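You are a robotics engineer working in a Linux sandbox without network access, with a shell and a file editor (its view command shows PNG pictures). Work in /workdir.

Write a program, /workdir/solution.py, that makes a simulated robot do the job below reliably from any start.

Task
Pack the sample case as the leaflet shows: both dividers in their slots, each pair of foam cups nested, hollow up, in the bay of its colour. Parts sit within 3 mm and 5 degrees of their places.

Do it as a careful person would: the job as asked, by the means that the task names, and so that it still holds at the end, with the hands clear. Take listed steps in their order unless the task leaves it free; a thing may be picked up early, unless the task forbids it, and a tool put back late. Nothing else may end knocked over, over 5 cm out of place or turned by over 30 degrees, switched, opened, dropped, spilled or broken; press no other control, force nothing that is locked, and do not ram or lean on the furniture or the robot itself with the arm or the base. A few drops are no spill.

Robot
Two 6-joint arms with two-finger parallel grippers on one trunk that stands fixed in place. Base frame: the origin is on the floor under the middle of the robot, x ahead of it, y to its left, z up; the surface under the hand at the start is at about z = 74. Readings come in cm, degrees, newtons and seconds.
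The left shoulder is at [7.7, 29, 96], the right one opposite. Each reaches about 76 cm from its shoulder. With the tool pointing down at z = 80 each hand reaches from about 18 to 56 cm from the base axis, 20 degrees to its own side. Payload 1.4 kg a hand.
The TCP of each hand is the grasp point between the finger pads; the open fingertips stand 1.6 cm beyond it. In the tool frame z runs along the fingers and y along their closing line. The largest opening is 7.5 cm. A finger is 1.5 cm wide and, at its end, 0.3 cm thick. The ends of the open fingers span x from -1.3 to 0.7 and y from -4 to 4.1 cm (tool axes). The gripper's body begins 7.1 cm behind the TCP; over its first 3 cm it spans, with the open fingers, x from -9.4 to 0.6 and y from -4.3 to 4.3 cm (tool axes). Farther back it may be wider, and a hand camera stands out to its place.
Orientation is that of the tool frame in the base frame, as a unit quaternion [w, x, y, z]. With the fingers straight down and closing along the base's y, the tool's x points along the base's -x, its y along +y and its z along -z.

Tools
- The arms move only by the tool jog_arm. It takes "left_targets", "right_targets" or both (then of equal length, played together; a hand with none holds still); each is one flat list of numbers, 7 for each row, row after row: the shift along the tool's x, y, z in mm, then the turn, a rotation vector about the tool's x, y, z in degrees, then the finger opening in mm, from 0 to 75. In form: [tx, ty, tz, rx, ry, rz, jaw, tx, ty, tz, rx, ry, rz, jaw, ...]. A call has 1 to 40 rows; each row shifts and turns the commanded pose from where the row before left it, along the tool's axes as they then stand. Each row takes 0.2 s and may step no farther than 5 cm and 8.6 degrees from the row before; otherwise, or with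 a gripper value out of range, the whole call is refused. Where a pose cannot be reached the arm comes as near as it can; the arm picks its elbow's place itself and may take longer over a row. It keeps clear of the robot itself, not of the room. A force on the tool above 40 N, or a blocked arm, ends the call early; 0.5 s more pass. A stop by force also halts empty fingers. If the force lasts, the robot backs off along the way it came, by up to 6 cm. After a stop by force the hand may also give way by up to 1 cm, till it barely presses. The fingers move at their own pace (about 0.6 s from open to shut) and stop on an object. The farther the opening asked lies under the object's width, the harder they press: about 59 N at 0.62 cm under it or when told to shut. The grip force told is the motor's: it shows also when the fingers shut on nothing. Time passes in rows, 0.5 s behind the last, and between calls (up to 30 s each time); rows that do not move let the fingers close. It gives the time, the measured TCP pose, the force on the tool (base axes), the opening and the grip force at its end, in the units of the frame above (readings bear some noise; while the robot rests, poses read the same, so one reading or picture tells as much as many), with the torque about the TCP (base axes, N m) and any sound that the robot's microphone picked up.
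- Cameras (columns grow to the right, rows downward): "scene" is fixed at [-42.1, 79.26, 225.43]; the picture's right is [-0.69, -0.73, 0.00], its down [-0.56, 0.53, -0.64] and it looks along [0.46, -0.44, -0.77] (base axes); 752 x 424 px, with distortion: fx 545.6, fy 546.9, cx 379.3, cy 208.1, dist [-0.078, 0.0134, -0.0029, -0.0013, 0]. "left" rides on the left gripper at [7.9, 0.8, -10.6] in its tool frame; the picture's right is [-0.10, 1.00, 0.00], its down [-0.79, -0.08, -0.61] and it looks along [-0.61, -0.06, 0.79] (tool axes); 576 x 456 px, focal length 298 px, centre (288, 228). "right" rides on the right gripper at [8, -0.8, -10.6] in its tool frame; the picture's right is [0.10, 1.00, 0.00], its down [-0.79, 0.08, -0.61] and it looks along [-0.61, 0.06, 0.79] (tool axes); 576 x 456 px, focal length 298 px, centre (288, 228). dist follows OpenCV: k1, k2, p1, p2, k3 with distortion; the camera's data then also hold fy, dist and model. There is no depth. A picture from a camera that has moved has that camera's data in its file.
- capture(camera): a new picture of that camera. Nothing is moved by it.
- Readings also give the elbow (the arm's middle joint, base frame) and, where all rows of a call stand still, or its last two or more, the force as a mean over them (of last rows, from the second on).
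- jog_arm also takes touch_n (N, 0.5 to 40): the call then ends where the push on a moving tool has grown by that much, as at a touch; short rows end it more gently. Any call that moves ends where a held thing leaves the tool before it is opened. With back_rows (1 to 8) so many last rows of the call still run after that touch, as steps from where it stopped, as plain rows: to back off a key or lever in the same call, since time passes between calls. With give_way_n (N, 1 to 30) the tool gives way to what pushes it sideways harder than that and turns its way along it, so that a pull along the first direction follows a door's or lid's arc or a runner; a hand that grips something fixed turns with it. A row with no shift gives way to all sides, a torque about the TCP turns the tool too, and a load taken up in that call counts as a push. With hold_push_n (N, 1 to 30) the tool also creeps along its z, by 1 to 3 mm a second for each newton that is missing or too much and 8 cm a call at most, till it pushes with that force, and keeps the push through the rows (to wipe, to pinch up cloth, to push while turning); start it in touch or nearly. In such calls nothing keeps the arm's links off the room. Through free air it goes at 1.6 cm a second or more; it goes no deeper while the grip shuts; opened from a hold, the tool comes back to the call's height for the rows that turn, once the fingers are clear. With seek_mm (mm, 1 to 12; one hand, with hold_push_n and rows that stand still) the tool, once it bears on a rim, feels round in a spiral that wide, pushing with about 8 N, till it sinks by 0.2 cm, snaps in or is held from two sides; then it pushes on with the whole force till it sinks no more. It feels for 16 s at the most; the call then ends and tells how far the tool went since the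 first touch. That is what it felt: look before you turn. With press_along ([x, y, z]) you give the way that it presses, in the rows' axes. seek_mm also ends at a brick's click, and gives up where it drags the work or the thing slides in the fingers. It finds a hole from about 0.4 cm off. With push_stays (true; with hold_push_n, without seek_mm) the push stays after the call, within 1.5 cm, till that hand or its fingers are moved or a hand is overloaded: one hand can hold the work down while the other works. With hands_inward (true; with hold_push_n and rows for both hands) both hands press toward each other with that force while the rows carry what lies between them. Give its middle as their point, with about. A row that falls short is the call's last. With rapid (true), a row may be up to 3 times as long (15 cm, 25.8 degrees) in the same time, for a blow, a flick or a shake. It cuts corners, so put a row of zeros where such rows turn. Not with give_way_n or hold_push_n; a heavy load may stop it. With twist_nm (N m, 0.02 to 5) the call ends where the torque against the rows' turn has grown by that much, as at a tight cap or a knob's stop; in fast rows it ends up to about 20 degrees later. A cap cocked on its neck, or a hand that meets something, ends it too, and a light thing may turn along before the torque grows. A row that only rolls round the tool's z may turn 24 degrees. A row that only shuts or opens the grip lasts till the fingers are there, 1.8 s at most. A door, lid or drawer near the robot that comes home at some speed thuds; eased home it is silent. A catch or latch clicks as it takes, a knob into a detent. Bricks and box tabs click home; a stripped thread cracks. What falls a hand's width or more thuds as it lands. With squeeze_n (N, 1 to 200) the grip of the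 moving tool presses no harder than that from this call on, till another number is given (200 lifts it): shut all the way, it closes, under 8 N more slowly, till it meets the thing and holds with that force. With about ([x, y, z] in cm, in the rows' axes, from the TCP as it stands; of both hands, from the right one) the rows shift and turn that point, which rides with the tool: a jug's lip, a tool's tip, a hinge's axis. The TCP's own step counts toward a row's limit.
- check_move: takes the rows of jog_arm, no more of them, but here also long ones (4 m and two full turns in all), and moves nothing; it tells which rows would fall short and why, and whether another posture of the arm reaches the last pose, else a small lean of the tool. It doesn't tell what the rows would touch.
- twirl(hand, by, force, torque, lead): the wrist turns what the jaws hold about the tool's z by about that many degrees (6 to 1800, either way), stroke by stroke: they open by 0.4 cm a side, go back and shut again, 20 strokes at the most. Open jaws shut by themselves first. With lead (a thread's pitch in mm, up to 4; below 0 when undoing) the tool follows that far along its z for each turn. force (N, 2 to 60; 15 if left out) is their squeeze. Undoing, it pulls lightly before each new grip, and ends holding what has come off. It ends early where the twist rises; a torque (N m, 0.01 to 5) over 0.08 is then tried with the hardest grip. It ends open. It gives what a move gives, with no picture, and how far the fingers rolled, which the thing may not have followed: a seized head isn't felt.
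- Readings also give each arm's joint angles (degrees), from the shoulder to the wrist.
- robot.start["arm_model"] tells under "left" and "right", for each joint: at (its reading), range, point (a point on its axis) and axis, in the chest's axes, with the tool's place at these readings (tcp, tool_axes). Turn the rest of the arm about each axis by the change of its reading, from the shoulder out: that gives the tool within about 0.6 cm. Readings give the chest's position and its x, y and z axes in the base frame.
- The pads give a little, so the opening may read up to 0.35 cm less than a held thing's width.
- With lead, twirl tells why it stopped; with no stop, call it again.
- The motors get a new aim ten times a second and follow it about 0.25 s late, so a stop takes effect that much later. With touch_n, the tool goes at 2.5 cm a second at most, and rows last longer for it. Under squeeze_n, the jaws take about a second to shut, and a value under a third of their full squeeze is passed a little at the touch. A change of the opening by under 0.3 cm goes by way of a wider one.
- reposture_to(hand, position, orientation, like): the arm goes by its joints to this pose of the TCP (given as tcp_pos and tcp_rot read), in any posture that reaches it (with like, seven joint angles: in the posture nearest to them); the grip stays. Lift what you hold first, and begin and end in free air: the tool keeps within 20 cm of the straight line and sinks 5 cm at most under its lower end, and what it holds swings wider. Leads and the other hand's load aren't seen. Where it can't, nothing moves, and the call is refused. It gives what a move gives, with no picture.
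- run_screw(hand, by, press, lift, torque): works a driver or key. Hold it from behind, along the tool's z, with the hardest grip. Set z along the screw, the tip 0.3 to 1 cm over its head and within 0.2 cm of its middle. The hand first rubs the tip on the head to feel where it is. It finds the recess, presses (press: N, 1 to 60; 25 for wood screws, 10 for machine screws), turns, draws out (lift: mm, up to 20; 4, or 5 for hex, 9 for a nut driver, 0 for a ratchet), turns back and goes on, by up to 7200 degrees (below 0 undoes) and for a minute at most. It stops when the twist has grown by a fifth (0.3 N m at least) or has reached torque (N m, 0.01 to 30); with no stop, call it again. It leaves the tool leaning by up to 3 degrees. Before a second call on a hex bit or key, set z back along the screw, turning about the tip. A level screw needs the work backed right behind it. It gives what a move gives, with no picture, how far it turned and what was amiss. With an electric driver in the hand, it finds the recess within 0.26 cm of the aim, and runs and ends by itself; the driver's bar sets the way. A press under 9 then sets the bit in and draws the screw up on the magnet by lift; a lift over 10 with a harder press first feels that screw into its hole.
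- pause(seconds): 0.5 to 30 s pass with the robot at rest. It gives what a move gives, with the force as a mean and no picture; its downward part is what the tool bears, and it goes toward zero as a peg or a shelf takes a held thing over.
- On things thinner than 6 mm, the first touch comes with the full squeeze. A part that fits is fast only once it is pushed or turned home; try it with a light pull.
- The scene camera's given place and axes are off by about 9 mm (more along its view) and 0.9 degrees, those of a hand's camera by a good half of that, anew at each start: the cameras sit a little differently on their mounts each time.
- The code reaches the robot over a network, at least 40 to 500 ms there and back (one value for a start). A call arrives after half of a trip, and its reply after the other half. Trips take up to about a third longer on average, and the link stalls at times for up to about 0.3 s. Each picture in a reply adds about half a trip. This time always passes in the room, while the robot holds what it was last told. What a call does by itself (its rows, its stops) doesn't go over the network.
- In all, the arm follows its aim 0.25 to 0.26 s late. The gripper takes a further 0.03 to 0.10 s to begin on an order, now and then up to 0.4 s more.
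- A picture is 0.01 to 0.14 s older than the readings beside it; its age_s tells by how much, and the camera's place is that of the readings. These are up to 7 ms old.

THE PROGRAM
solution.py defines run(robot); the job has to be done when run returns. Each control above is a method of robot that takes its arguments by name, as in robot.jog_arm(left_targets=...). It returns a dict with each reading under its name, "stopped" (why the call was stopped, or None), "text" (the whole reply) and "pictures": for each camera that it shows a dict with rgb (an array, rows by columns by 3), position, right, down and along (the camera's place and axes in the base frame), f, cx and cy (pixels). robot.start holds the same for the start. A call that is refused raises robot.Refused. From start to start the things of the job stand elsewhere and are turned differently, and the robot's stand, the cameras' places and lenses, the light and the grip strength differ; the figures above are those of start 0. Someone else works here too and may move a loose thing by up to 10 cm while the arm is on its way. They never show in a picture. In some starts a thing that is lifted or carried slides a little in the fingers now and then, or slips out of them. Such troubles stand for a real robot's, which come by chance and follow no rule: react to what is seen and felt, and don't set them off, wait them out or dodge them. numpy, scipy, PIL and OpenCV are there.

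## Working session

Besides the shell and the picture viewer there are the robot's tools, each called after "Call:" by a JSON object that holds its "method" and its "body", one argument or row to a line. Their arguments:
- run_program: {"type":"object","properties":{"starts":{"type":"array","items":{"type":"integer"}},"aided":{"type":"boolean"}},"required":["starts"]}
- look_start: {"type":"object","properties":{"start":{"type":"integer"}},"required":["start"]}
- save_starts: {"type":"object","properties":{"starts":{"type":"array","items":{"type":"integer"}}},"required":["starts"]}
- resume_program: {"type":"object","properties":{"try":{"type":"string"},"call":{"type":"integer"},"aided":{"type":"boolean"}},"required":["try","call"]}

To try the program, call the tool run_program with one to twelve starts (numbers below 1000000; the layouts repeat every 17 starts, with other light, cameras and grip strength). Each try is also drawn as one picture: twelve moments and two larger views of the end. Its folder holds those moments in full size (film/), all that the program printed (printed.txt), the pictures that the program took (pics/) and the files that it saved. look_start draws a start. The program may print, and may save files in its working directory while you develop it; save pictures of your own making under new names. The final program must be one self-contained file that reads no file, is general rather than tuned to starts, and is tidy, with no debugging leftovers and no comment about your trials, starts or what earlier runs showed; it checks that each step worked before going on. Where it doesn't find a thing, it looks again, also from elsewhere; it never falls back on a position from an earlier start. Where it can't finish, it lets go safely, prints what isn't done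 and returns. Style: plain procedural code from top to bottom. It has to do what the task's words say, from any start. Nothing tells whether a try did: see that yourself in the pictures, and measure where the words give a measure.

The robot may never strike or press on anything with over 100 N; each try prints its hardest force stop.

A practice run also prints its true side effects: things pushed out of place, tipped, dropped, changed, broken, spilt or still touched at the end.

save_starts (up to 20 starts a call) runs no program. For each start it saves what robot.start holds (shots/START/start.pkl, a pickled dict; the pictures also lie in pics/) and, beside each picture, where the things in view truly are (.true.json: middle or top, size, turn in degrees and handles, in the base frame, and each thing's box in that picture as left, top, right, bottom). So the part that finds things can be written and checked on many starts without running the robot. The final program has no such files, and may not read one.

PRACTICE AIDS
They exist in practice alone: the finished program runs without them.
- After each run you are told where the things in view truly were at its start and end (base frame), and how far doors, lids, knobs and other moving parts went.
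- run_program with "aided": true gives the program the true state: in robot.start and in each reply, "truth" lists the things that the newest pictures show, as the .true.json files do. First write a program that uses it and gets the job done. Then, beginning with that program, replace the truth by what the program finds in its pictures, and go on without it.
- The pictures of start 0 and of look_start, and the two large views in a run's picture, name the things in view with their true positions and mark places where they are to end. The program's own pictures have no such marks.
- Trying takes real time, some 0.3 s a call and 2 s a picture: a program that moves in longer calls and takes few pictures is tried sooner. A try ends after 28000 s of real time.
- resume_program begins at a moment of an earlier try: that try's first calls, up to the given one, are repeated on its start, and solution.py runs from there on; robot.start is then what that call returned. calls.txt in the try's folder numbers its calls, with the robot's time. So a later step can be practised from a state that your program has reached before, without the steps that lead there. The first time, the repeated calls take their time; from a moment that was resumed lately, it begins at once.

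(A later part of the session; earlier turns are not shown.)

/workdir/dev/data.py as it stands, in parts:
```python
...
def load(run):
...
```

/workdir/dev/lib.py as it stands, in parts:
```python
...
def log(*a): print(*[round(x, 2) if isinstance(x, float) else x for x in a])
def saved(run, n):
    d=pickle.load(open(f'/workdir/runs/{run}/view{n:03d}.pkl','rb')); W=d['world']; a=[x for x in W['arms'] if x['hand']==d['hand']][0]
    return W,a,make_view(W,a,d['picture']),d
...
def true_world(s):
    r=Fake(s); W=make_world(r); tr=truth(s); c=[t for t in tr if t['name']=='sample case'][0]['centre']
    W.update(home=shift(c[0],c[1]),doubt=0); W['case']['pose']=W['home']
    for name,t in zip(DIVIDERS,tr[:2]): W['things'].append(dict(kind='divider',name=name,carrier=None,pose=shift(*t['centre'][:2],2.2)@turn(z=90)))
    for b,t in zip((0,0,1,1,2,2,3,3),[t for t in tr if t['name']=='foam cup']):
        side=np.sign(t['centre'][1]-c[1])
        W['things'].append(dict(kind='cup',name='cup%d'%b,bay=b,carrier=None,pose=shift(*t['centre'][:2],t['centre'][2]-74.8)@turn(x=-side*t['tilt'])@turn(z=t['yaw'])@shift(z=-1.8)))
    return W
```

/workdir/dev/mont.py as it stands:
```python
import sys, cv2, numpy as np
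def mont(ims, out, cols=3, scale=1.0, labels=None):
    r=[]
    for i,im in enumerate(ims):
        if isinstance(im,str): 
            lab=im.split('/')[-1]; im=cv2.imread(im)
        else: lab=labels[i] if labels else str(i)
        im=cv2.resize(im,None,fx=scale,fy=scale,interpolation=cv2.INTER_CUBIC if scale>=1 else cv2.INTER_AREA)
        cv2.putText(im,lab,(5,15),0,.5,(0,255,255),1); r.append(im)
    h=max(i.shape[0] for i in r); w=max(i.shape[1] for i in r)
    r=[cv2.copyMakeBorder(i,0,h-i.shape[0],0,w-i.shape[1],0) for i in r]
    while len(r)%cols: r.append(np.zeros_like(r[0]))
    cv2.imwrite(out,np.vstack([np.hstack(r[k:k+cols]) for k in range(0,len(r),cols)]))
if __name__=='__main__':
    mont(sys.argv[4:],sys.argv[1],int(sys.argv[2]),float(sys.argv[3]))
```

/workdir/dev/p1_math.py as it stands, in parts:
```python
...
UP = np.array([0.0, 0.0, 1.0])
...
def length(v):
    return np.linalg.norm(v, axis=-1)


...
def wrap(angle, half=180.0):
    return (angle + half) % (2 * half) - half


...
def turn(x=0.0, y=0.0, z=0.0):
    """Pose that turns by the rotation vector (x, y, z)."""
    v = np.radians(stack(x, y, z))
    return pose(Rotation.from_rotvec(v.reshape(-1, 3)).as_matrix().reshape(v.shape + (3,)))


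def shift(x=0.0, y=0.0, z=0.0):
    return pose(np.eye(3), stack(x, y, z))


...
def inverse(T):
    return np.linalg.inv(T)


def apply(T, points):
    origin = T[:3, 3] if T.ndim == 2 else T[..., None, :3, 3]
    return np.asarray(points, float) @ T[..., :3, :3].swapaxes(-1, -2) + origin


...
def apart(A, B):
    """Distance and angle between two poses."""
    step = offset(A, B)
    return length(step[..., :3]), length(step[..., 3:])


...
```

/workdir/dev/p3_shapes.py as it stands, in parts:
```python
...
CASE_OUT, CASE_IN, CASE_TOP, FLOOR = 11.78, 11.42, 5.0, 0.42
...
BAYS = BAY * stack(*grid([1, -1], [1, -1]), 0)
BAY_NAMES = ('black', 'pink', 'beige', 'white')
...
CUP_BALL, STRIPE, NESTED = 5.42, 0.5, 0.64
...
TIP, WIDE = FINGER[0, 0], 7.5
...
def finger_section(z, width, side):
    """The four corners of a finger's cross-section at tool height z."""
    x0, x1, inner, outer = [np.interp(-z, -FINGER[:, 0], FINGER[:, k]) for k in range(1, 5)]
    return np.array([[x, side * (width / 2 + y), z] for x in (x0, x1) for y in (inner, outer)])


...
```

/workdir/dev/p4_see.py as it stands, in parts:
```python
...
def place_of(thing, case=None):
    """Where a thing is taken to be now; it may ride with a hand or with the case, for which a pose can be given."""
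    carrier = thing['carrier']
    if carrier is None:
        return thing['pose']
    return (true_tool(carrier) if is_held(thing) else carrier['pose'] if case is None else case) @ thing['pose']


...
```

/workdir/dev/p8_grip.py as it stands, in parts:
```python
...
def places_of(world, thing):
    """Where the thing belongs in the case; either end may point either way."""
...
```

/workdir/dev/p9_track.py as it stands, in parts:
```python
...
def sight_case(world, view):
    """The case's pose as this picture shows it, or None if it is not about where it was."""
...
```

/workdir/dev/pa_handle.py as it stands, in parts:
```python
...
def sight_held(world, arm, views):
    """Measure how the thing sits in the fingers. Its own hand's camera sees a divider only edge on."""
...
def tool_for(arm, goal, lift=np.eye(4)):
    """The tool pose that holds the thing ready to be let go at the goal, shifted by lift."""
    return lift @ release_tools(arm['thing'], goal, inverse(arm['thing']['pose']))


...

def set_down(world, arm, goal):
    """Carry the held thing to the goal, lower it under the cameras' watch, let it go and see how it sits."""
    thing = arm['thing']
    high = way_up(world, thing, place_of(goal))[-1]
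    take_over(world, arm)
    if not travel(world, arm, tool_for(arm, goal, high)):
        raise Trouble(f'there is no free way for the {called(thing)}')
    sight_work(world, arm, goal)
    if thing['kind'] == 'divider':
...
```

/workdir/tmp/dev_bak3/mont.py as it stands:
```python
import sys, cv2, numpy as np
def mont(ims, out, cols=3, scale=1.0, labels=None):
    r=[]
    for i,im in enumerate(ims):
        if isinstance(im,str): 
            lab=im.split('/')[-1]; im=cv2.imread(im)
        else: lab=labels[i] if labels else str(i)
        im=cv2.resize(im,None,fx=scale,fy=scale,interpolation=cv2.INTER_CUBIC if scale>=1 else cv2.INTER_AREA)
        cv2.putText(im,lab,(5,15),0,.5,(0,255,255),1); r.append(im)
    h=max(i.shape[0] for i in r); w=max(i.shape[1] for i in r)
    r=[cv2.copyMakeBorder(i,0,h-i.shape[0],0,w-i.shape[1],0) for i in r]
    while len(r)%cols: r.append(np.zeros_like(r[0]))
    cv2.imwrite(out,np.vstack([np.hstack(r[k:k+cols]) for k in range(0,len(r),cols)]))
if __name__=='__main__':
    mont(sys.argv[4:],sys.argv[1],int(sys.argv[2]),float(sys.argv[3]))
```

```bash
cd /workdir/dev; cat > t51.py <<'EOF'
# per placement: release data, and truth (lower/upper) in the grip's axes (outward, sideways)
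from lib import *
import re
def cupsin(d,C):
    out=[]
    for t in d['truth'] or []:
        if t['name']=='foam cup' and max(abs(t['centre'][0]-C['centre'][0]),abs(t['centre'][1]-C['centre'][1]))<11 and t['centre'][2]<78.3:
            e=(np.array(t['centre'])-C['centre'])@turn(z=C['yaw']+90)[:3,:3]; out.append(((e[0]<0)*2+(e[1]<0),t['centre'][2],e[:2]-5.79*np.sign(e[:2]),t['tilt'],wrap(t['yaw']-C['yaw'],90)))
    return out
rows=[]
for run in sys.argv[1:]:
    L=open(f'/workdir/runs/{run}/log.txt').read().split('\n'); C=None
    for i,l in enumerate(L):
        if l.startswith('move'): mv=l.split()
        if l.startswith('[view'): n=int(l.split()[1][:-1])
        if l.startswith('   held'): held=l
        if l.startswith('   release') and 'set_down' in L[i+1]:
            az=np.array(l.split('az')[1].strip(' []').split(),float); lift=float(l.split('lift')[1].split()[0]); gap=float(l.split('gap')[1].split()[0])
            d0=pickle.load(open(f'/workdir/runs/{run}/view{n:03d}.pkl','rb')); d1=pickle.load(open(f'/workdir/runs/{run}/view{n+1:03d}.pkl','rb'))
            C0=[t for t in d0['truth'] if t['name']=='sample case'][0]; C=[t for t in d1['truth'] if t['name']=='sample case'][0]
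            bay=BAY_NAMES.index(mv[1]); arm=[a for a in d0['world']['arms'] if a['thing'] is not None][0]; layer=arm['thing']['layer']
            R=np.array([az,[-az[1],az[0]]])
            before=[c for c in cupsin(d0,C0) if c[0]==bay and c[1]<77.2]; after=sorted([c for c in cupsin(d1,C) if c[0]==bay],key=lambda c:c[1])
            tips=apply(inverse(arm['thing']['pose']),finger_section(TIP,0,1)[[0,2]])
            ins=[x for x in L[i+1:i+4] if x.startswith('INSPECT') and 'unseen' not in x]
            seen=np.array(ins[0].split('] [')[1].split(']')[0].split(),float) if ins else np.full(6,np.nan)
            f=lambda c:'(%.1f: %5.2f %5.2f t%d y%d)'%(c[1],*(R@c[2]),c[3],c[4])
            print(run[-2:],n,mv[1][:2],mv[3][0],'L%d'%layer,'az%4.0f'%np.degrees(np.arctan2(az[1],az[0])),'lift %.2f gap %.2f w %.2f'%(lift,gap,arm['width']),'tipz',tips[:,2],'seen',R@seen[:2],'|',' '.join(map(f,before if layer else [])),'->',' '.join(map(f,after)),'case',np.round(np.array(C['centre'][:2])-C0['centre'][:2],1))
EOF
python3 t51.py $(cd ../runs; ls -d 018_*) > ../tmp/pl.txt; grep L0 ../tmp/pl.txt
```

```text
12 63 bl l L0 az-143 lift 0.11 gap 0.25 w 0.20 tipz [3.24 3.05] seen [-0.06 -0.14] |  -> (77.0: -0.06 -0.22 t0 y0) case [0. 0.]
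12 71 pi r L0 az-134 lift 0.11 gap 0.01 w 0.22 tipz [3.08 2.92] seen [-0.25 -0.04] |  -> (77.0: -0.21 -0.05 t0 y0) case [0. 0.]
12 84 be r L0 az -49 lift 0.11 gap 0.28 w 0.18 tipz [3.22 2.94] seen [-0.   -0.05] |  -> (77.0: -0.16 -0.01 t0 y0) case [0. 0.]
12 91 wh l L0 az  47 lift 0.11 gap 0.20 w 0.22 tipz [3.34 3.06] seen [-0.01  0.04] |  -> (77.0:  0.06  0.07 t0 y0) case [0. 0.]
12 130 pi r L0 az 141 lift 0.11 gap 0.22 w 0.16 tipz [3.18 2.98] seen [-0.09  0.18] |  -> (77.0:  0.00  0.14 t0 y0) case [0. 0.]
12 176 wh l L0 az 139 lift 0.11 gap 0.31 w 0.20 tipz [3.25 3.06] seen [-0.07  0.02] |  -> (77.0:  0.00  0.01 t0 y0) case [0. 0.]
13 63 bl r L0 az-139 lift 0.11 gap 0.26 w 0.19 tipz [3.33 3.12] seen [-0.05  0.16] |  -> (77.0: -0.02  0.14 t0 y0) case [0. 0.]
13 72 pi r L0 az 138 lift 0.11 gap 0.27 w 0.20 tipz [3.32 3.03] seen [ 0.12 -0.07] |  -> (77.0:  0.12 -0.15 t0 y0) case [0. 0.]
13 80 be r L0 az -50 lift 0.11 gap 0.18 w 0.18 tipz [3.28 2.96] seen [-0.05 -0.08] |  -> (77.0: -0.08 -0.08 t0 y-1) case [0. 0.]
13 90 wh l L0 az 140 lift 0.11 gap 0.15 w 0.17 tipz [3.11 2.93] seen [-0.05 -0.  ] |  -> (77.0:  0.00  0.01 t0 y0) case [0. 0.]
13 123 bl l L0 az 142 lift 0.11 gap 0.16 w 0.18 tipz [3.16 2.95] seen [nan nan] |  -> (77.1: -1.04  0.18 t3 y9) (77.9: -0.98  0.10 t3 y1) case [0. 0.]
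13 143 bl l L0 az-139 lift 0.11 gap 0.46 w 0.22 tipz [3.07 2.88] seen [nan nan] |  -> (77.2: -0.57  0.88 t8 y14) (78.1: -0.67  0.31 t10 y0) case [0. 0.]
13 163 bl l L0 az-139 lift 0.11 gap 0.42 w 0.19 tipz [3.29 3.1 ] seen [nan nan] |  -> (77.3: -0.93  0.79 t14 y15) (78.1: -0.37  0.05 t4 y1) case [0. 0.]
13 178 bl l L0 az-140 lift 0.11 gap 0.32 w 0.19 tipz [3.25 3.05] seen [nan nan] |  -> (77.4: -1.49  0.57 t24 y15) (77.9: -0.42 -0.18 t7 y1) case [0.1 0. ]
13 193 bl l L0 az-141 lift 0.11 gap 0.26 w 0.22 tipz [3.18 2.98] seen [nan nan] |  -> (77.7: -1.81  0.95 t32 y14) (77.9: -0.12  0.34 t9 y-4) case [0. 0.]
13 207 bl l L0 az-142 lift 0.11 gap 0.17 w 0.20 tipz [3.25 3.05] seen [nan nan] |  -> (77.8: -2.06  1.11 t35 y13) (77.9: -0.23  0.04 t5 y-1) case [0. 0.]
13 272 bl l L0 az-142 lift 0.11 gap 0.15 w 0.19 tipz [3.16 2.95] seen [nan nan] |  -> (77.7: -2.32  0.77 t34 y14) (77.8: -0.28 -0.18 t6 y-1) case [0. 0.]
13 288 bl l L0 az-139 lift 0.11 gap 0.24 w 0.21 tipz [3.24 3.04] seen [nan nan] |  -> (77.8: -0.31  0.12 t8 y2) (77.9: -2.28  1.06 t40 y14) case [0. 0.]
13 304 bl l L0 az-141 lift 0.11 gap 0.60 w 0.21 tipz [3.19 3.  ] seen [nan nan] |  -> (77.8: -0.37  0.03 t7 y0) (77.9: -2.08  1.56 t40 y13) case [0. 0.]
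15 68 bl r L0 az-139 lift 0.11 gap 0.33 w 0.20 tipz [3.24 3.04] seen [-0.06 -0.07] |  -> (77.0: -0.08 -0.08 t0 y0) case [0. 0.]
15 76 pi r L0 az 138 lift 0.11 gap 0.38 w 0.17 tipz [3.38 3.17] seen [-0.12 -0.  ] |  -> (77.0: -0.16  0.01 t0 y0) case [0. 0.]
15 83 be r L0 az -50 lift 0.11 gap 0.34 w 0.18 tipz [3.3  3.09] seen [-0.07  0.09] |  -> (77.0: -0.09  0.06 t0 y0) case [0. 0.]
15 90 wh l L0 az 140 lift 0.11 gap 0.29 w 0.18 tipz [3.23 3.04] seen [-0.08 -0.03] |  -> (77.0: -0.08 -0.05 t0 y0) case [0. 0.]
15 129 be r L0 az-128 lift 0.11 gap 0.44 w 0.26 tipz [3.2  2.99] seen [nan nan] |  -> (77.0: -0.77  0.15 t0 y-1) (77.6: -0.69  0.21 t1 y-1) case [0. 0.]
15 143 be l L0 az-139 lift 0.11 gap 0.28 w 0.18 tipz [3.19 2.99] seen [nan nan] |  -> (77.2: -1.28  0.03 t11 y-5) (78.0: -0.64  0.01 t2 y0) case [0. 0.]
15 157 be r L0 az-128 lift 0.11 gap 0.39 w 0.18 tipz [3.2  2.97] seen [nan nan] |  -> (77.3: -1.05 -0.46 t15 y-1) (78.0: -0.42  0.03 t6 y-1) case [0. 0.]
15 175 be r L0 az -51 lift 0.11 gap 0.36 w 0.21 tipz [3.18 2.97] seen [nan nan] |  -> (77.1: -0.69  0.28 t3 y5) (77.9: -0.37  0.03 t4 y0) case [0. 0.]
15 200 be r L0 az -49 lift 0.11 gap 0.39 w 0.17 tipz [3.4  3.19] seen [0.06 0.13] |  -> (77.0:  0.12  0.15 t0 y0) case [0. 0.]
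16 61 bl l L0 az-140 lift 0.11 gap 0.33 w 0.20 tipz [3.26 3.07] seen [-0.1  -0.03] |  -> (77.0: -0.08 -0.08 t0 y-1) case [0. 0.]
16 68 pi l L0 az 139 lift 0.11 gap 0.20 w 0.19 tipz [3.21 3.01] seen [-0.01  0.15] |  -> (77.0: -0.00  0.14 t0 y0) case [0. 0.]
16 75 be r L0 az-142 lift 0.11 gap 0.13 w 0.17 tipz [3.11 2.91] seen [-0.05  0.05] |  -> (77.0: -0.08  0.05 t0 y0) case [0. 0.]
16 83 wh l L0 az  49 lift 0.11 gap 0.12 w 0.19 tipz [3.05 2.85] seen [ 0.1  -0.04] |  -> (77.0:  0.05 -0.07 t0 y1) case [0. 0.]
18 68 bl l L0 az 142 lift 0.11 gap 0.16 w 0.19 tipz [3.26 3.  ] seen [-0.08  0.15] |  -> (77.0: -0.05  0.20 t0 y0) case [0. 0.]
18 75 pi l L0 az 144 lift 0.11 gap 0.02 w 0.27 tipz [3.11 3.03] seen [-0.02 -0.1 ] |  -> (77.0: -0.04 -0.14 t0 y0) case [0. 0.]
18 82 be r L0 az -49 lift 0.11 gap 0.24 w 0.18 tipz [3.16 2.97] seen [0.04 0.12] |  -> (77.0:  0.05  0.07 t0 y-2) case [0. 0.]
18 90 wh l L0 az  45 lift 0.11 gap 0.03 w 0.19 tipz [3.26 2.96] seen [0.11 0.06] |  -> (77.0:  0.13  0.14 t0 y0) case [0. 0.]
22 61 bl r L0 az-142 lift 0.11 gap 0.24 w 0.24 tipz [3.11 2.92] seen [ 0.02 -0.1 ] |  -> (77.0:  0.00 -0.14 t0 y0) case [0. 0.]
22 68 pi r L0 az-130 lift 0.11 gap 0.20 w 0.16 tipz [3.37 3.17] seen [-0.1   0.01] |  -> (77.0: -0.14  0.03 t0 y1) case [0. 0.]
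22 76 be l L0 az  45 lift 0.11 gap 0.09 w 0.21 tipz [3.26 2.97] seen [-0.03  0.01] |  -> (77.0:  0.07  0.09 t0 y1) case [0. 0.]
22 101 wh l L0 az 144 lift 0.11 gap -0.36 w 0.27 tipz [3.12 3.05] seen [-0.21  0.15] |  -> (77.0: -0.34  0.14 t0 y1) case [0. 0.]
22 115 wh l L0 az  49 lift 0.11 gap 0.32 w 0.19 tipz [3.22 3.03] seen [-0.05  0.05] |  -> (77.0: -0.08  0.08 t0 y0) case [0. 0.]
22 151 pi l L0 az 139 lift 0.11 gap 0.35 w 0.21 tipz [3.28 3.08] seen [-0.15  0.03] |  -> (77.0: -0.23 -0.05 t0 y0) case [0. 0.]
23 80 bl r L0 az-138 lift 0.11 gap 0.23 w 0.21 tipz [3.26 3.08] seen [-0.01 -0.06] |  -> (77.0:  0.06 -0.07 t0 y0) case [0. 0.]
23 87 pi l L0 az 131 lift 0.11 gap 0.48 w 0.20 tipz [3.38 3.17] seen [-0.17 -0.16] |  -> (77.0: -0.14 -0.15 t0 y0) case [0. 0.]
23 95 be r L0 az -52 lift 0.11 gap 0.20 w 0.20 tipz [3.14 2.96] seen [-0.03 -0.08] |  -> (77.0:  0.00 -0.14 t0 y0) case [0. 0.]
23 103 wh r L0 az -46 lift 0.11 gap 0.23 w 0.17 tipz [3.45 3.16] seen [-0.11 -0.02] |  -> (77.0: -0.14 -0.02 t0 y0) case [0. 0.]
23 133 bl r L0 az-129 lift 0.11 gap 0.23 w 0.21 tipz [3.25 3.06] seen [-0.07 -0.08] |  -> (77.0: -0.01  0.00 t0 y0) case [0. 0.]
23 180 be r L0 az-126 lift 0.11 gap 0.03 w 0.22 tipz [3.09 2.85] seen [nan nan] |  -> (77.2: -1.00 -0.00 t6 y10) (77.9: -0.98  0.14 t7 y3) case [0.1 0.1]
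23 199 be l L0 az 131 lift 0.11 gap 0.32 w 0.18 tipz [3.31 3.11] seen [-0.73  0.02] |  -> (77.1: -0.57 -0.68 t3 y15) (78.0: -0.60 -0.26 t6 y1) case [0. 0.]
23 220 be r L0 az -49 lift 0.11 gap 0.29 w 0.24 tipz [3.26 3.06] seen [-0.17  0.06] |  -> (77.0: -0.16 -0.01 t0 y0) case [0. 0.]
28 82 bl l L0 az 143 lift 0.11 gap 0.23 w 0.22 tipz [3.22 3.  ] seen [-0.12  0.01] |  -> (77.0: -0.14  0.01 t0 y0) case [0. 0.]
28 89 pi r L0 az 137 lift 0.11 gap 0.26 w 0.17 tipz [3.29 3.09] seen [-0.09 -0.27] |  -> (77.0: -0.02 -0.28 t0 y0) case [0. 0.]
28 103 pi r L0 az 138 lift 0.11 gap 0.22 w 0.20 tipz [3.21 2.91] seen [-0.03  0.05] |  -> (77.0: -0.01  0.00 t0 y0) case [0. 0.]
28 110 be r L0 az -49 lift 0.11 gap 0.32 w 0.20 tipz [3.25 2.95] seen [ 0.02 -0.08] |  -> (77.0: -0.08 -0.08 t0 y0) case [0. 0.]
28 118 wh r L0 az 140 lift 0.11 gap 0.05 w 0.20 tipz [3.16 2.96] seen [-0.08  0.11] |  -> (77.0: -0.06  0.09 t0 y0) case [0. 0.]
37 64 bl r L0 az-139 lift 0.11 gap 0.33 w 0.23 tipz [3.09 2.9 ] seen [-0.04 -0.07] |  -> (77.0: -0.08 -0.08 t0 y0) case [0. 0.]
37 71 pi r L0 az-142 lift 0.11 gap 0.40 w 0.19 tipz [3.27 3.06] seen [0.   0.19] |  -> (77.0: -0.02  0.15 t0 y0) case [0. 0.]
37 79 be l L0 az-139 lift 0.11 gap 0.26 w 0.18 tipz [3.28 3.07] seen [0.   0.06] |  -> (77.0:  0.07  0.06 t0 y0) case [0. 0.]
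37 86 wh l L0 az 140 lift 0.11 gap 0.28 w 0.19 tipz [3.21 3.02] seen [-0.17 -0.01] |  -> (77.0: -0.22 -0.04 t0 y0) case [0. 0.]
t8 65 bl r L0 az-140 lift 0.11 gap 0.33 w 0.20 tipz [3.33 3.13] seen [-0.16  0.08] |  -> (77.0: -0.17  0.13 t0 y0) case [0. 0.]
t8 72 pi r L0 az 135 lift 0.11 gap 0.10 w 0.19 tipz [3.2 2.9] seen [-0.08  0.01] |  -> (77.0: -0.09 -0.07 t0 y1) case [0. 0.]
t8 79 be r L0 az -51 lift 0.11 gap 0.24 w 0.19 tipz [3.2  3.01] seen [-0.07 -0.11] |  -> (77.0: -0.08 -0.08 t0 y0) case [0. 0.]
t8 86 wh r L0 az 139 lift 0.11 gap 0.22 w 0.22 tipz [3.17 2.98] seen [-0.04 -0.01] |  -> (77.0:  0.00  0.01 t0 y2) case [0. 0.]
t9 67 bl l L0 az-141 lift 0.11 gap 0.22 w 0.25 tipz [3.23 3.03] seen [0.05 0.03] |  -> (77.0: -0.01 -0.00 t0 y0) case [0. 0.]
t9 75 pi l L0 az 137 lift 0.11 gap 0.27 w 0.20 tipz [3.35 3.02] seen [-0.08 -0.  ] |  -> (77.0: -0.09 -0.07 t0 y0) case [0. 0.]
t9 83 be r L0 az -49 lift 0.11 gap 0.28 w 0.18 tipz [3.28 2.99] seen [-0.01 -0.02] |  -> (77.0: -0.01 -0.00 t0 y-1) case [0. 0.]
t9 90 wh l L0 az 140 lift 0.11 gap 0.20 w 0.22 tipz [3.14 2.95] seen [-0.13  0.09] |  -> (77.0: -0.14  0.03 t0 y0) case [0. 0.]
t9 119 bl l L0 az-142 lift 0.11 gap 0.24 w 0.18 tipz [3.16 2.98] seen [0.09 0.07] |  -> (77.0:  0.05  0.08 t0 y0) case [0. 0.]
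```

```bash
cd /workdir/dev; grep L1 ../tmp/pl.txt
```

```text
12 99 bl l L1 az 140 lift 0.16 gap 0.52 w 0.17 tipz [3.33 3.13] seen [-0.12  0.11] | (77.0:  0.20 -0.10 t0 y0) -> (77.0: -0.08 -0.08 t0 y-2) (77.6: -0.07  0.06 t2 y-1) case [0. 0.]
12 108 pi l L1 az-149 lift 0.43 gap 0.44 w 0.31 tipz [3.28 2.92] seen [-0.67  0.2 ] | (77.0: -0.19 -0.11 t0 y0) -> (77.0: -0.47 -0.18 t0 y0) (77.7: -0.59  0.01 t3 y-2) case [0. 0.]
12 137 pi r L1 az 139 lift 0.24 gap 0.69 w 0.17 tipz [3.24 3.03] seen [ 0.05 -0.12] | (77.0: -0.00  0.14 t0 y0) -> (77.0: -0.00  0.14 t0 y0) (77.7:  0.05 -0.07 t4 y1) case [0. 0.]
12 146 be l L1 az-139 lift 0.23 gap 0.62 w 0.20 tipz [3.27 3.07] seen [0.01 0.15] | (77.0: -0.06 -0.09 t0 y0) -> (77.0: -0.06 -0.09 t0 y0) (77.7: -0.07  0.05 t3 y0) case [0. 0.]
12 155 wh r L1 az -49 lift 0.35 gap 0.61 w 0.18 tipz [3.23 3.06] seen [ 0.38 -0.13] | (77.0: -0.07  0.05 t0 y0) -> (77.0:  0.42  0.02 t0 y1) (77.6:  0.36 -0.06 t1 y0) case [0. 0.]
12 183 wh l L1 az 126 lift 0.21 gap 0.32 w 0.22 tipz [3.27 3.03] seen [-0.11 -0.02] | (77.0: -0.00  0.01 t0 y0) -> (77.0: -0.08  0.07 t0 y0) (77.6: -0.06 -0.07 t1 y0) case [0. 0.]
15 97 bl l L1 az-143 lift 0.26 gap 0.42 w 0.22 tipz [3.12 3.  ] seen [-0.08  0.03] | (77.0: -0.07 -0.08 t0 y0) -> (77.0: -0.07 -0.08 t0 y0) (77.6: -0.01 -0.00 t1 y0) case [0. 0.]
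15 104 pi l L1 az 143 lift 0.09 gap 0.36 w 0.24 tipz [3.2  3.12] seen [-0.08  0.04] | (77.0: -0.15  0.02 t0 y0) -> (77.0: -0.15  0.02 t0 y0) (77.6: -0.07  0.08 t0 y0) case [0. 0.]
15 111 be l L1 az  46 lift 0.31 gap 0.50 w 0.20 tipz [3.16 3.01] seen [0.44 0.03] | (77.0:  0.07  0.08 t0 y0) -> (77.0:  0.50  0.07 t0 y0) (77.6:  0.50  0.07 t1 y0) case [0. 0.]
15 209 be l L1 az 139 lift 0.34 gap 0.52 w 0.17 tipz [3.17 2.98] seen [-0.03 -0.01] | (77.0: -0.14 -0.13 t0 y0) -> (77.0: -0.14 -0.13 t0 y0) (77.6: -0.06 -0.07 t2 y0) case [0. 0.]
15 216 wh r L1 az-129 lift 0.20 gap 0.35 w 0.18 tipz [3.25 3.05] seen [-0.15  0.1 ] | (77.0: -0.05  0.08 t0 y0) -> (77.0: -0.05  0.08 t0 y0) (77.6: -0.11  0.15 t1 y0) case [0. 0.]
16 91 bl l L1 az 140 lift 0.15 gap 0.47 w 0.18 tipz [3.43 3.1 ] seen [0.03 0.13] | (77.0:  0.06 -0.09 t0 y-1) -> (77.0: -0.08 -0.08 t0 y-2) (77.7:  0.01  0.13 t2 y-1) case [0. 0.]
16 98 pi r L1 az-139 lift 0.33 gap 0.62 w 0.20 tipz [3.15 2.95] seen [-0.02  0.03] | (77.0:  0.14  0.03 t0 y0) -> (77.0:  0.07 -0.05 t0 y-1) (77.6: -0.00  0.01 t0 y-1) case [0. 0.]
16 105 be r L1 az-129 lift 0.29 gap 0.67 w 0.20 tipz [3.25 3.06] seen [-0.24  0.01] | (77.0: -0.06  0.06 t0 y0) -> (77.0: -0.06  0.06 t0 y-1) (77.7: -0.14  0.00 t2 y0) case [0. 0.]
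16 112 wh r L1 az-128 lift 0.24 gap 0.53 w 0.20 tipz [3.23 3.04] seen [-0.08  0.07] | (77.0: -0.05  0.08 t0 y1) -> (77.0: -0.05  0.08 t0 y1) (77.6: -0.05  0.08 t0 y1) case [0. 0.]
18 99 bl r L1 az-140 lift 0.20 gap 0.18 w 0.27 tipz [3.33 3.06] seen [0.35 0.09] | (77.0:  0.19  0.09 t0 y0) -> (77.0:  0.33  0.10 t0 y-2) (77.6:  0.33  0.10 t0 y-2) case [0. 0.]
22 122 bl l L1 az 139 lift 0.20 gap 0.50 w 0.21 tipz [3.3 3.1] seen [ 0.02 -0.02] | (77.0:  0.14 -0.02 t0 y0) -> (77.0:  0.07  0.05 t0 y1) (77.6:  0.07  0.05 t1 y0) case [0. 0.]
22 129 pi l L1 az-137 lift 0.41 gap 0.41 w 0.21 tipz [3.09 2.93] seen [0.02 0.1 ] | (77.0: -0.14  0.01 t0 y1) -> (77.0: -0.28  0.00 t0 y1) (77.7: -0.15  0.15 t4 y0) case [0. 0.]
22 160 pi l L1 az 141 lift 0.10 gap 0.54 w 0.18 tipz [3.22 3.12] seen [-0.05 -0.05] | (77.0: -0.23 -0.05 t0 y0) -> (77.0: -0.23 -0.05 t0 y0) (77.6: -0.17 -0.12 t2 y0) case [0. 0.]
22 168 be l L1 az  52 lift 0.50 gap 0.43 w 0.20 tipz [3.19 2.88] seen [ 0.07 -0.01] | (77.0:  0.08  0.08 t0 y1) -> (77.0:  0.08  0.08 t0 y0) (77.6:  0.14 -0.00 t1 y0) case [0. 0.]
22 176 wh r L1 az -50 lift 0.08 gap 0.50 w 0.18 tipz [3.31 3.25] seen [-0.09  0.02] | (77.0: -0.06 -0.09 t0 y0) -> (77.0: -0.06 -0.09 t0 y0) (77.6:  0.00 -0.01 t1 y0) case [0. 0.]
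23 110 bl l L1 az-143 lift 0.30 gap 0.38 w 0.27 tipz [3.06 2.97] seen [0.01 0.06] | (77.0:  0.07 -0.06 t0 y0) -> (77.0: -0.21 -0.10 t0 y1) (77.7: -0.01 -0.00 t4 y0) case [0. 0.]
23 140 bl l L1 az-143 lift 0.20 gap 0.40 w 0.22 tipz [3.18 3.09] seen [0.1  0.03] | (77.0: -0.01 -0.00 t0 y0) -> (77.0:  0.07 -0.06 t0 y1) (77.7:  0.15 -0.12 t2 y-1) case [0. 0.]
23 148 pi r L1 az 143 lift 0.32 gap 0.52 w 0.23 tipz [3.07 2.95] seen [-0.15  0.01] | (77.0: -0.17 -0.12 t0 y0) -> (77.0: -0.17 -0.12 t0 y0) (77.6: -0.15  0.02 t2 y0) case [0. 0.]
23 157 be l L1 az  47 lift 0.29 gap 0.52 w 0.18 tipz [3.15 2.98] seen [nan nan] | (77.0: -0.14  0.02 t0 y0) -> (77.0: -0.28  0.02 t0 y-2) (77.7: -0.07 -0.05 t4 y1) case [0. 0.]
23 228 be l L1 az 140 lift 0.42 gap 0.64 w 0.21 tipz [3.14 2.96] seen [-0.09  0.09] | (77.0:  0.16 -0.01 t0 y0) -> (77.0:  0.08 -0.08 t0 y0) (77.7:  0.03  0.14 t3 y1) case [0. 0.]
23 235 wh l L1 az 126 lift 0.25 gap 0.44 w 0.20 tipz [3.23 3.01] seen [0.04 0.04] | (77.0:  0.14  0.03 t0 y0) -> (77.0:  0.20  0.11 t0 y0) (77.6:  0.06  0.09 t2 y0) case [0. 0.]
28 126 bl r L1 az-142 lift 0.37 gap 0.63 w 0.18 tipz [3.34 2.99] seen [-0.22 -0.13] | (77.0: -0.03  0.14 t0 y0) -> (77.0: -0.09  0.06 t0 y1) (77.7: -0.22 -0.10 t3 y0) case [0. 0.]
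28 150 pi l L1 az 143 lift 0.17 gap 0.28 w 0.25 tipz [3.14 3.04] seen [0.24 0.06] | (77.0: -0.01  0.00 t0 y0) -> (77.0: -0.01  0.00 t0 y0) (77.7:  0.21  0.04 t3 y-1) case [0. 0.]
28 157 be l L1 az 139 lift 0.30 gap 0.55 w 0.18 tipz [3.32 3.11] seen [-0.14 -0.2 ] | (77.0:  0.09  0.06 t0 y0) -> (77.0:  0.09  0.06 t0 y0) (77.7: -0.06 -0.07 t4 y0) case [0. 0.]
28 165 wh l L1 az 124 lift 0.31 gap 0.54 w 0.21 tipz [3.2  2.98] seen [-0.23  0.02] | (77.0: -0.09  0.07 t0 y0) -> (77.0: -0.09  0.07 t0 y0) (77.6: -0.22  0.04 t1 y0) case [0. 0.]
37 93 bl l L1 az 140 lift 0.28 gap 0.57 w 0.17 tipz [3.22 3.03] seen [0.2  0.05] | (77.0:  0.06 -0.09 t0 y0) -> (77.0:  0.14 -0.03 t0 y0) (77.6:  0.22  0.04 t2 y0) case [0. 0.]
37 100 pi l L1 az-145 lift 0.47 gap 0.43 w 0.18 tipz [3.26 2.88] seen [-0.05  0.03] | (77.0: -0.03  0.15 t0 y0) -> (77.0: -0.11  0.21 t0 y-2) (77.6: -0.08  0.07 t2 y-2) case [0. 0.]
37 109 be l L1 az-133 lift 0.45 gap 0.39 w 0.22 tipz [3.06 2.92] seen [-0.19 -0.01] | (77.0:  0.07  0.05 t0 y0) -> (77.0: -0.00 -0.01 t0 y0) (77.6: -0.14 -0.01 t2 y0) case [0. 0.]
37 116 wh r L1 az-139 lift 0.26 gap 0.53 w 0.19 tipz [3.21 3.01] seen [0.01 0.02] | (77.0: -0.07  0.21 t0 y0) -> (77.0: -0.07  0.21 t0 y0) (77.6: -0.06  0.07 t2 y0) case [0. 0.]
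t8 93 bl l L1 az 141 lift 0.28 gap 0.64 w 0.18 tipz [3.2  3.01] seen [-0.1   0.05] | (77.0: -0.16 -0.14 t0 y0) -> (77.0: -0.24 -0.20 t0 y0) (77.7: -0.14  0.00 t2 y0) case [0. 0.]
t9 98 bl l L1 az 141 lift 0.17 gap 0.52 w 0.21 tipz [3.25 3.06] seen [-0.31  0.08] | (77.0: -0.00 -0.01 t0 y0) -> (77.0: -0.14  0.00 t0 y0) (77.6: -0.21  0.08 t2 y0) case [0. 0.]
t9 128 bl l L1 az 140 lift 0.13 gap 0.51 w 0.17 tipz [3.34 3.13] seen [-0.07  0.06] | (77.0: -0.07  0.06 t0 y0) -> (77.0: -0.07  0.06 t0 y0) (77.6: -0.07  0.06 t0 y0) case [0. 0.]
t9 136 pi r L1 az-137 lift 0.37 gap 0.42 w 0.26 tipz [3.2  2.96] seen [0.01 0.01] | (77.0: -0.07  0.08 t0 y0) -> (77.0: -0.07  0.08 t0 y0) (77.6: -0.00  0.01 t1 y0) case [0. 0.]
t9 143 be r L1 az-131 lift 0.23 gap 0.49 w 0.22 tipz [3.21 3.01] seen [-0.06  0.05] | (77.0: -0.00 -0.01 t0 y-1) -> (77.0: -0.00 -0.01 t0 y-1) (77.6: -0.07  0.06 t1 y0) case [0. 0.]
t9 150 wh r L1 az-128 lift 0.24 gap 0.33 w 0.19 tipz [3.17 2.97] seen [-0.01  0.05] | (77.0:  0.03  0.14 t0 y0) -> (77.0:  0.03  0.14 t0 y0) (77.6:  0.03  0.14 t1 y0) case [0. 0.]
```

```bash
cd /workdir/dev; cat > t52.py <<'EOF'
# at the last look before release: estimate of the held cup in the case vs truth; then what release adds
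from lib import *
log=lambda *a:None
rows=[]
for run in sys.argv[1:]:
    L=open(f'/workdir/runs/{run}/log.txt').read().split('\n'); C=None
    for i,l in enumerate(L):
        if l.startswith('move'): mv=l.split()
        if l.startswith('[view'): n=int(l.split()[1][:-1])
        if l.startswith('   release') and 'set_down' in L[i+1] and 'unseen' not in L[i+3]:
            az=np.array(l.split('az')[1].strip(' []').split(),float); R=np.array([az,[-az[1],az[0]]])
            W,a,v,d0=saved(run,n); d1=pickle.load(open(f'/workdir/runs/{run}/view{n+1:03d}.pkl','rb'))
            th=a['thing']; case=sight_case(W,v); 
            if case is None: continue
            W['case']['pose']=case; sight_held(W,a,[v])
            est=apply(inverse(case)@place_of(th),1.8*UP)
            C=[t for t in d0['truth'] if t['name']=='sample case'][0]; Ct=shift(*C['centre'][:2])@turn(z=C['yaw']+90)
            def near(d,p):
                c=[apply(inverse(Ct),np.array(t['centre'])-74.8*UP) for t in d['truth'] if t['name']=='foam cup']
                return min(c,key=lambda x:length(x-p))
            tr=near(d0,est); goal=np.r_[BAYS[th['bay'],:2],FLOOR+1.8+NESTED*th['layer']]; fin=near(d1,goal)
            g=min(places_of(W,th),key=lambda g:apart(place_of(g),place_of(th))[1]); wanted=apply(inverse(case)@tool_for(a,g)@th['pose'],1.8*UP)
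            rel=np.array(l.split('[')[1].split(']')[0].split(),float)
            vis=tr-est; expect=wanted[:2]+vis[:2]+rel[:2]
            r=[th['layer'],a['side'],np.degrees(np.arctan2(az[1],az[0])),*(R@vis[:2]),vis[2],*(R@rel[:2]),rel[2],*(R@(fin[:2]-expect)),*(R@(fin-goal)[:2]),*vis[:2]]
            rows.append(r); print(run[-2:],n,mv[1][:2],'L%d s%2d az%4.0f vis %5.2f %5.2f %5.2f  settle %5.2f %5.2f %5.2f  release %5.2f %5.2f  final %5.2f %5.2f'%tuple(r[:-2]),flush=True)
pickle.dump(rows,open('/tmp/rows%s.pkl'%sys.argv[1],'wb'))
EOF
(python3 t52.py 018_start{12,13,15,16,18,22} > /tmp/a.txt & python3 t52.py 018_start{23,28,37,8,9} > /tmp/b.txt; wait); python3 - <<'EOF'
import pickle,numpy as np,glob
np.set_printoptions(precision=2,suppress=True,linewidth=200)
r=np.vstack([pickle.load(open(f,'rb')) for f in glob.glob('/tmp/rows018*')])
r=r[np.abs(r[:,11])<0.7]
for L in (0,1):
    x=r[r[:,0]==L][:,3:]; print(L,len(x)); print(x.mean(0)); print(x.std(0))
EOF
cat /tmp/a.txt /tmp/b.txt | grep L1
```

```text
0 54
[-0.   -0.01  0.02  0.   -0.   -0.02  0.   -0.   -0.06 -0.01  0.    0.01]
[0.05 0.03 0.04 0.05 0.06 0.06 0.1  0.14 0.12 0.14 0.04 0.04]
1 41
[ 0.03  0.    0.04 -0.    0.01 -0.01  0.01  0.02 -0.02  0.03 -0.02  0.  ]
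[0.05 0.05 0.04 0.04 0.04 0.04 0.17 0.06 0.18 0.07 0.06 0.05]
12 99 bl L1 s 1 az 140 vis  0.09 -0.05  0.06  settle -0.02  0.05 -0.05  release -0.11  0.06  final -0.07  0.06
12 108 pi L1 s 1 az-149 vis  0.03 -0.07  0.08  settle -0.01  0.02  0.05  release -0.52  0.07  final -0.59  0.01
12 137 pi L1 s-1 az 139 vis  0.10 -0.00  0.08  settle  0.00  0.01  0.06  release -0.00 -0.09  final  0.05 -0.07
12 146 be L1 s 1 az-139 vis -0.06  0.05 -0.01  settle -0.02  0.10  0.03  release  0.05 -0.10  final -0.07  0.05
12 155 wh L1 s-1 az -49 vis  0.01  0.01 -0.04  settle  0.01 -0.03 -0.03  release  0.41 -0.03  final  0.36 -0.06
12 183 wh L1 s 1 az 126 vis  0.04 -0.06 -0.00  settle  0.04 -0.02 -0.10  release -0.09  0.01  final -0.06 -0.07
15 97 bl L1 s 1 az-143 vis  0.01 -0.04  0.06  settle  0.02  0.02 -0.02  release  0.01  0.02  final -0.01 -0.00
15 104 pi L1 s 1 az 143 vis  0.00 -0.02  0.02  settle -0.01  0.04  0.03  release -0.05  0.06  final -0.07  0.08
15 111 be L1 s 1 az  46 vis  0.02  0.01  0.04  settle -0.01  0.00 -0.04  release  0.55  0.06  final  0.50  0.07
15 209 be L1 s 1 az 139 vis  0.05  0.01  0.01  settle  0.04  0.01 -0.09  release -0.08 -0.09  final -0.06 -0.07
15 216 wh L1 s-1 az-129 vis  0.04  0.13  0.12  settle  0.05  0.00 -0.03  release -0.16  0.02  final -0.11  0.15
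16 91 bl L1 s 1 az 140 vis  0.09  0.10  0.02  settle -0.01 -0.02 -0.05  release -0.04  0.04  final  0.01  0.13
16 98 pi L1 s-1 az-139 vis  0.03 -0.03  0.10  settle -0.06 -0.01  0.00  release  0.10  0.06  final -0.00  0.01
16 105 be L1 s-1 az-129 vis  0.02 -0.02 -0.00  settle -0.03  0.02 -0.03  release -0.07 -0.01  final -0.14  0.00
16 112 wh L1 s-1 az-128 vis  0.07 -0.02  0.04  settle  0.04  0.08  0.03  release -0.10  0.02  final -0.05  0.08
18 99 bl L1 s-1 az-140 vis  0.03 -0.01  0.03  settle -0.01 -0.02  0.02  release  0.35  0.13  final  0.33  0.10
22 122 bl L1 s 1 az 139 vis  0.01  0.03  0.07  settle  0.01  0.01  0.03  release  0.10  0.01  final  0.07  0.05
22 129 pi L1 s 1 az-137 vis -0.11  0.08  0.01  settle -0.02  0.05 -0.04  release  0.07  0.03  final -0.15  0.15
22 160 pi L1 s 1 az 141 vis -0.08  0.02  0.00  settle -0.02 -0.04 -0.04  release -0.05 -0.10  final -0.17 -0.12
22 168 be L1 s 1 az  52 vis  0.10  0.09  0.06  settle  0.01 -0.00 -0.04  release  0.13 -0.09  final  0.14 -0.00
22 176 wh L1 s-1 az -50 vis  0.02 -0.04 -0.01  settle  0.00  0.00 -0.05  release -0.00  0.03  final  0.00 -0.01
23 110 bl L1 s 1 az-143 vis  0.11 -0.10  0.12  settle  0.01  0.03 -0.07  release -0.07  0.06  final -0.01 -0.00
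23 140 bl L1 s 1 az-143 vis  0.15 -0.03  0.12  settle  0.06  0.02  0.04  release -0.03 -0.11  final  0.15 -0.12
23 148 pi L1 s-1 az 143 vis -0.04  0.03  0.00  settle  0.05 -0.01  0.03  release -0.10  0.01  final -0.15  0.02
23 157 be L1 s 1 az  47 vis -0.01 -0.01  0.04  settle  0.04 -0.06  0.03  release -0.05  0.01  final -0.07 -0.05
23 228 be L1 s 1 az 140 vis  0.05  0.12  0.05  settle -0.01  0.00  0.02  release  0.07  0.01  final  0.03  0.14
23 235 wh L1 s 1 az 126 vis -0.04  0.02 -0.00  settle  0.00  0.00 -0.03  release  0.14  0.08  final  0.06  0.09
28 126 bl L1 s-1 az-142 vis  0.08 -0.01  0.07  settle -0.05 -0.01 -0.01  release -0.18 -0.06  final -0.22 -0.10
28 150 pi L1 s 1 az 143 vis  0.04 -0.01  0.02  settle  0.04 -0.01 -0.11  release  0.16  0.06  final  0.21  0.04
28 157 be L1 s 1 az 139 vis  0.02 -0.06 -0.03  settle -0.05 -0.00 -0.04  release  0.03 -0.01  final -0.06 -0.07
28 165 wh L1 s 1 az 124 vis  0.08  0.01  0.06  settle -0.13 -0.14  0.00  release -0.11  0.18  final -0.22  0.04
37 93 bl L1 s 1 az 140 vis  0.05  0.01  0.03  settle -0.02  0.04 -0.01  release  0.24 -0.02  final  0.22  0.04
37 100 pi L1 s 1 az-145 vis -0.04  0.06 -0.03  settle  0.01 -0.02  0.02  release  0.04  0.04  final -0.08  0.07
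37 109 be L1 s 1 az-133 vis  0.07 -0.06  0.05  settle  0.00  0.00 -0.01  release -0.12  0.05  final -0.14 -0.01
37 116 wh L1 s-1 az-139 vis  0.04 -0.03 -0.03  settle -0.04  0.02  0.04  release -0.01  0.08  final -0.06  0.07
t8 93 bl L1 s 1 az 141 vis  0.03 -0.02  0.04  settle -0.06  0.03  0.02  release -0.06 -0.01  final -0.14  0.00
t9 98 bl L1 s 1 az 141 vis  0.01 -0.01  0.01  settle -0.02 -0.03 -0.01  release -0.16  0.12  final -0.21  0.08
t9 128 bl L1 s 1 az 140 vis  0.01 -0.00  0.02  settle -0.04  0.00  0.02  release -0.01  0.06  final -0.07  0.06
t9 136 pi L1 s-1 az-137 vis  0.06  0.03  0.03  settle  0.04  0.02 -0.02  release -0.02 -0.04  final -0.00  0.01
t9 143 be L1 s-1 az-131 vis -0.01  0.03  0.06  settle  0.03 -0.00 -0.03  release -0.04  0.03  final -0.07  0.06
t9 150 wh L1 s-1 az-128 vis  0.04  0.02  0.12  settle  0.02  0.08 -0.01  release  0.02  0.03  final  0.03  0.14
```

```bash
cat /tmp/a.txt /tmp/b.txt | grep L0
```

```text
12 63 bl L0 s 1 az-143 vis -0.01 -0.05 -0.00  settle -0.01 -0.17 -0.07  release  0.02  0.01  final -0.06 -0.22
12 71 pi L0 s-1 az-134 vis -0.01 -0.03  0.04  settle -0.01 -0.03  0.03  release -0.12  0.01  final -0.21 -0.05
12 84 be L0 s-1 az -49 vis -0.13  0.08 -0.03  settle -0.06 -0.05 -0.13  release  0.09 -0.03  final -0.16 -0.01
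12 91 wh L0 s 1 az  47 vis  0.07  0.01  0.01  settle -0.05  0.05 -0.13  release  0.10  0.00  final  0.06  0.07
12 130 pi L0 s-1 az 141 vis -0.01 -0.02  0.01  settle -0.01  0.16 -0.09  release  0.08 -0.00  final  0.00  0.14
12 176 wh L0 s 1 az 139 vis  0.05 -0.05  0.09  settle  0.03 -0.02  0.04  release -0.01  0.08  final  0.00  0.01
13 63 bl L0 s-1 az-139 vis  0.01 -0.03 -0.01  settle  0.05  0.07 -0.10  release -0.02  0.10  final -0.02  0.14
13 72 pi L0 s-1 az 138 vis -0.04 -0.01  0.05  settle -0.03 -0.03 -0.06  release  0.25 -0.12  final  0.12 -0.15
13 80 be L0 s-1 az -50 vis  0.04 -0.02  0.01  settle -0.02 -0.02 -0.03  release -0.03 -0.03  final -0.08 -0.08
13 90 wh L0 s 1 az 140 vis -0.02 -0.04 -0.01  settle  0.03 -0.01 -0.08  release  0.05  0.06  final  0.00  0.01
15 68 bl L0 s-1 az-139 vis  0.00  0.04  0.01  settle -0.02  0.03  0.01  release -0.00 -0.14  final -0.08 -0.08
15 76 pi L0 s-1 az 138 vis -0.03 -0.00  0.04  settle  0.10  0.02 -0.11  release -0.16 -0.02  final -0.16  0.01
15 83 be L0 s-1 az -50 vis  0.01 -0.04  0.00  settle -0.04  0.07  0.02  release  0.01  0.03  final -0.09  0.06
15 90 wh L0 s 1 az 140 vis -0.02 -0.03  0.01  settle -0.01  0.02  0.10  release  0.01 -0.04  final -0.08 -0.05
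15 200 be L0 s-1 az -49 vis  0.03 -0.01  0.07  settle -0.05  0.04 -0.00  release  0.19  0.12  final  0.12  0.15
16 61 bl L0 s 1 az-140 vis  0.00  0.03  0.04  settle -0.02  0.02  0.04  release  0.01 -0.12  final -0.08 -0.08
16 68 pi L0 s 1 az 139 vis  0.01 -0.01 -0.03  settle  0.01 -0.06 -0.04  release  0.05  0.20  final -0.00  0.14
16 75 be L0 s-1 az-142 vis  0.03  0.03  0.03  settle -0.00  0.03  0.00  release -0.04 -0.01  final -0.08  0.05
16 83 wh L0 s 1 az  49 vis  0.01 -0.02  0.04  settle -0.00 -0.06 -0.07  release  0.11 -0.00  final  0.05 -0.07
18 68 bl L0 s 1 az 142 vis  0.02 -0.01  0.01  settle  0.02  0.00 -0.09  release -0.02  0.21  final -0.05  0.20
18 75 pi L0 s 1 az 144 vis -0.06 -0.04  0.02  settle  0.17 -0.03 -0.09  release -0.08 -0.07  final -0.04 -0.14
18 82 be L0 s-1 az -49 vis  0.01 -0.06  0.06  settle  0.05  0.15  0.03  release  0.05 -0.02  final  0.05  0.07
18 90 wh L0 s 1 az  45 vis  0.05  0.03  0.05  settle  0.11  0.02 -0.06  release  0.03  0.09  final  0.13  0.14
22 61 bl L0 s-1 az-142 vis  0.00  0.06 -0.01  settle  0.07 -0.08 -0.04  release -0.01 -0.11  final  0.00 -0.14
22 68 pi L0 s-1 az-130 vis -0.01  0.03  0.06  settle  0.04 -0.03 -0.00  release -0.10  0.03  final -0.14  0.03
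22 76 be L0 s 1 az  45 vis  0.06 -0.02  0.04  settle  0.01 -0.01 -0.06  release  0.06  0.10  final  0.07  0.09
22 101 wh L0 s 1 az 144 vis -0.06 -0.03 -0.06  settle  0.02  0.01  0.03  release -0.23  0.16  final -0.34  0.14
22 115 wh L0 s 1 az  49 vis  0.02 -0.06  0.06  settle -0.03  0.00 -0.03  release -0.01  0.13  final -0.08  0.08
22 151 pi L0 s 1 az 139 vis -0.15 -0.07  0.01  settle -0.04 -0.02 -0.00  release  0.01  0.03  final -0.23 -0.05
23 80 bl L0 s-1 az-138 vis  0.07  0.01  0.05  settle  0.05  0.01 -0.04  release  0.00 -0.08  final  0.06 -0.07
23 87 pi L0 s 1 az 131 vis  0.05  0.03  0.03  settle -0.05  0.02  0.02  release -0.08 -0.20  final -0.14 -0.15
23 95 be L0 s-1 az -52 vis -0.02 -0.02 -0.01  settle -0.02 -0.05 -0.09  release  0.11 -0.07  final  0.00 -0.14
23 103 wh L0 s-1 az -46 vis -0.07  0.01 -0.04  settle -0.00  0.04 -0.10  release -0.01 -0.07  final -0.14 -0.02
23 133 bl L0 s-1 az-129 vis  0.02 -0.01  0.03  settle -0.02 -0.00 -0.04  release  0.05  0.01  final -0.01  0.00
23 199 be L0 s 1 az 131 vis  0.03  0.03  0.09  settle -0.16  0.04  0.08  release -0.38 -0.75  final -0.57 -0.68
23 220 be L0 s-1 az -49 vis  0.01  0.01  0.08  settle  0.09  0.07 -0.03  release -0.19 -0.10  final -0.16 -0.01
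28 82 bl L0 s 1 az 143 vis  0.07 -0.02  0.05  settle -0.04  0.02  0.11  release -0.11 -0.00  final -0.14  0.01
28 89 pi L0 s-1 az 137 vis  0.03 -0.02 -0.01  settle -0.03 -0.23  0.05  release  0.04 -0.03  final -0.02 -0.28
28 103 pi L0 s-1 az 138 vis  0.01  0.03  0.01  settle  0.01  0.05 -0.02  release  0.03 -0.09  final -0.01  0.00
28 110 be L0 s-1 az -49 vis -0.10  0.02 -0.04  settle  0.04 -0.02  0.01  release  0.04 -0.07  final -0.08 -0.08
28 118 wh L0 s-1 az 140 vis  0.05 -0.01  0.11  settle  0.08  0.04 -0.08  release -0.13  0.06  final -0.06  0.09
37 64 bl L0 s-1 az-139 vis  0.01  0.01 -0.01  settle -0.04  0.00  0.04  release  0.01 -0.09  final -0.08 -0.08
37 71 pi L0 s-1 az-142 vis -0.07 -0.02  0.04  settle -0.06  0.08  0.14  release  0.17  0.09  final -0.02  0.15
37 79 be L0 s 1 az-139 vis  0.07 -0.03  0.04  settle  0.04  0.02 -0.03  release  0.02  0.07  final  0.07  0.06
37 86 wh L0 s 1 az 140 vis -0.06 -0.01  0.03  settle -0.04 -0.01 -0.01  release -0.05 -0.02  final -0.22 -0.04
t8 65 bl L0 s-1 az-140 vis -0.02 -0.02  0.02  settle -0.02  0.02 -0.03  release -0.07  0.13  final -0.17  0.13
t8 72 pi L0 s-1 az 135 vis -0.01  0.01  0.02  settle -0.02  0.01 -0.04  release  0.01 -0.09  final -0.09 -0.07
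t8 79 be L0 s-1 az -51 vis -0.11  0.04  0.02  settle  0.02 -0.12 -0.10  release  0.07  0.00  final -0.08 -0.08
t8 86 wh L0 s-1 az 139 vis  0.13 -0.00  0.03  settle  0.01 -0.01 -0.02  release -0.07  0.03  final  0.00  0.01
t9 67 bl L0 s 1 az-141 vis -0.04 -0.05  0.07  settle  0.02 -0.05 -0.12  release  0.07  0.11  final -0.01 -0.00
t9 75 pi L0 s 1 az 137 vis -0.08 -0.05  0.05  settle -0.03  0.02 -0.09  release  0.08 -0.04  final -0.09 -0.07
t9 83 be L0 s-1 az -49 vis  0.02 -0.06  0.07  settle  0.03 -0.04  0.02  release -0.00  0.11  final -0.01 -0.00
t9 90 wh L0 s 1 az 140 vis -0.02 -0.04 -0.01  settle -0.02 -0.01 -0.01  release -0.03  0.07  final -0.14  0.03
t9 119 bl L0 s 1 az-142 vis -0.06 -0.04 -0.03  settle  0.02 -0.03  0.04  release  0.16  0.15  final  0.05  0.08
```

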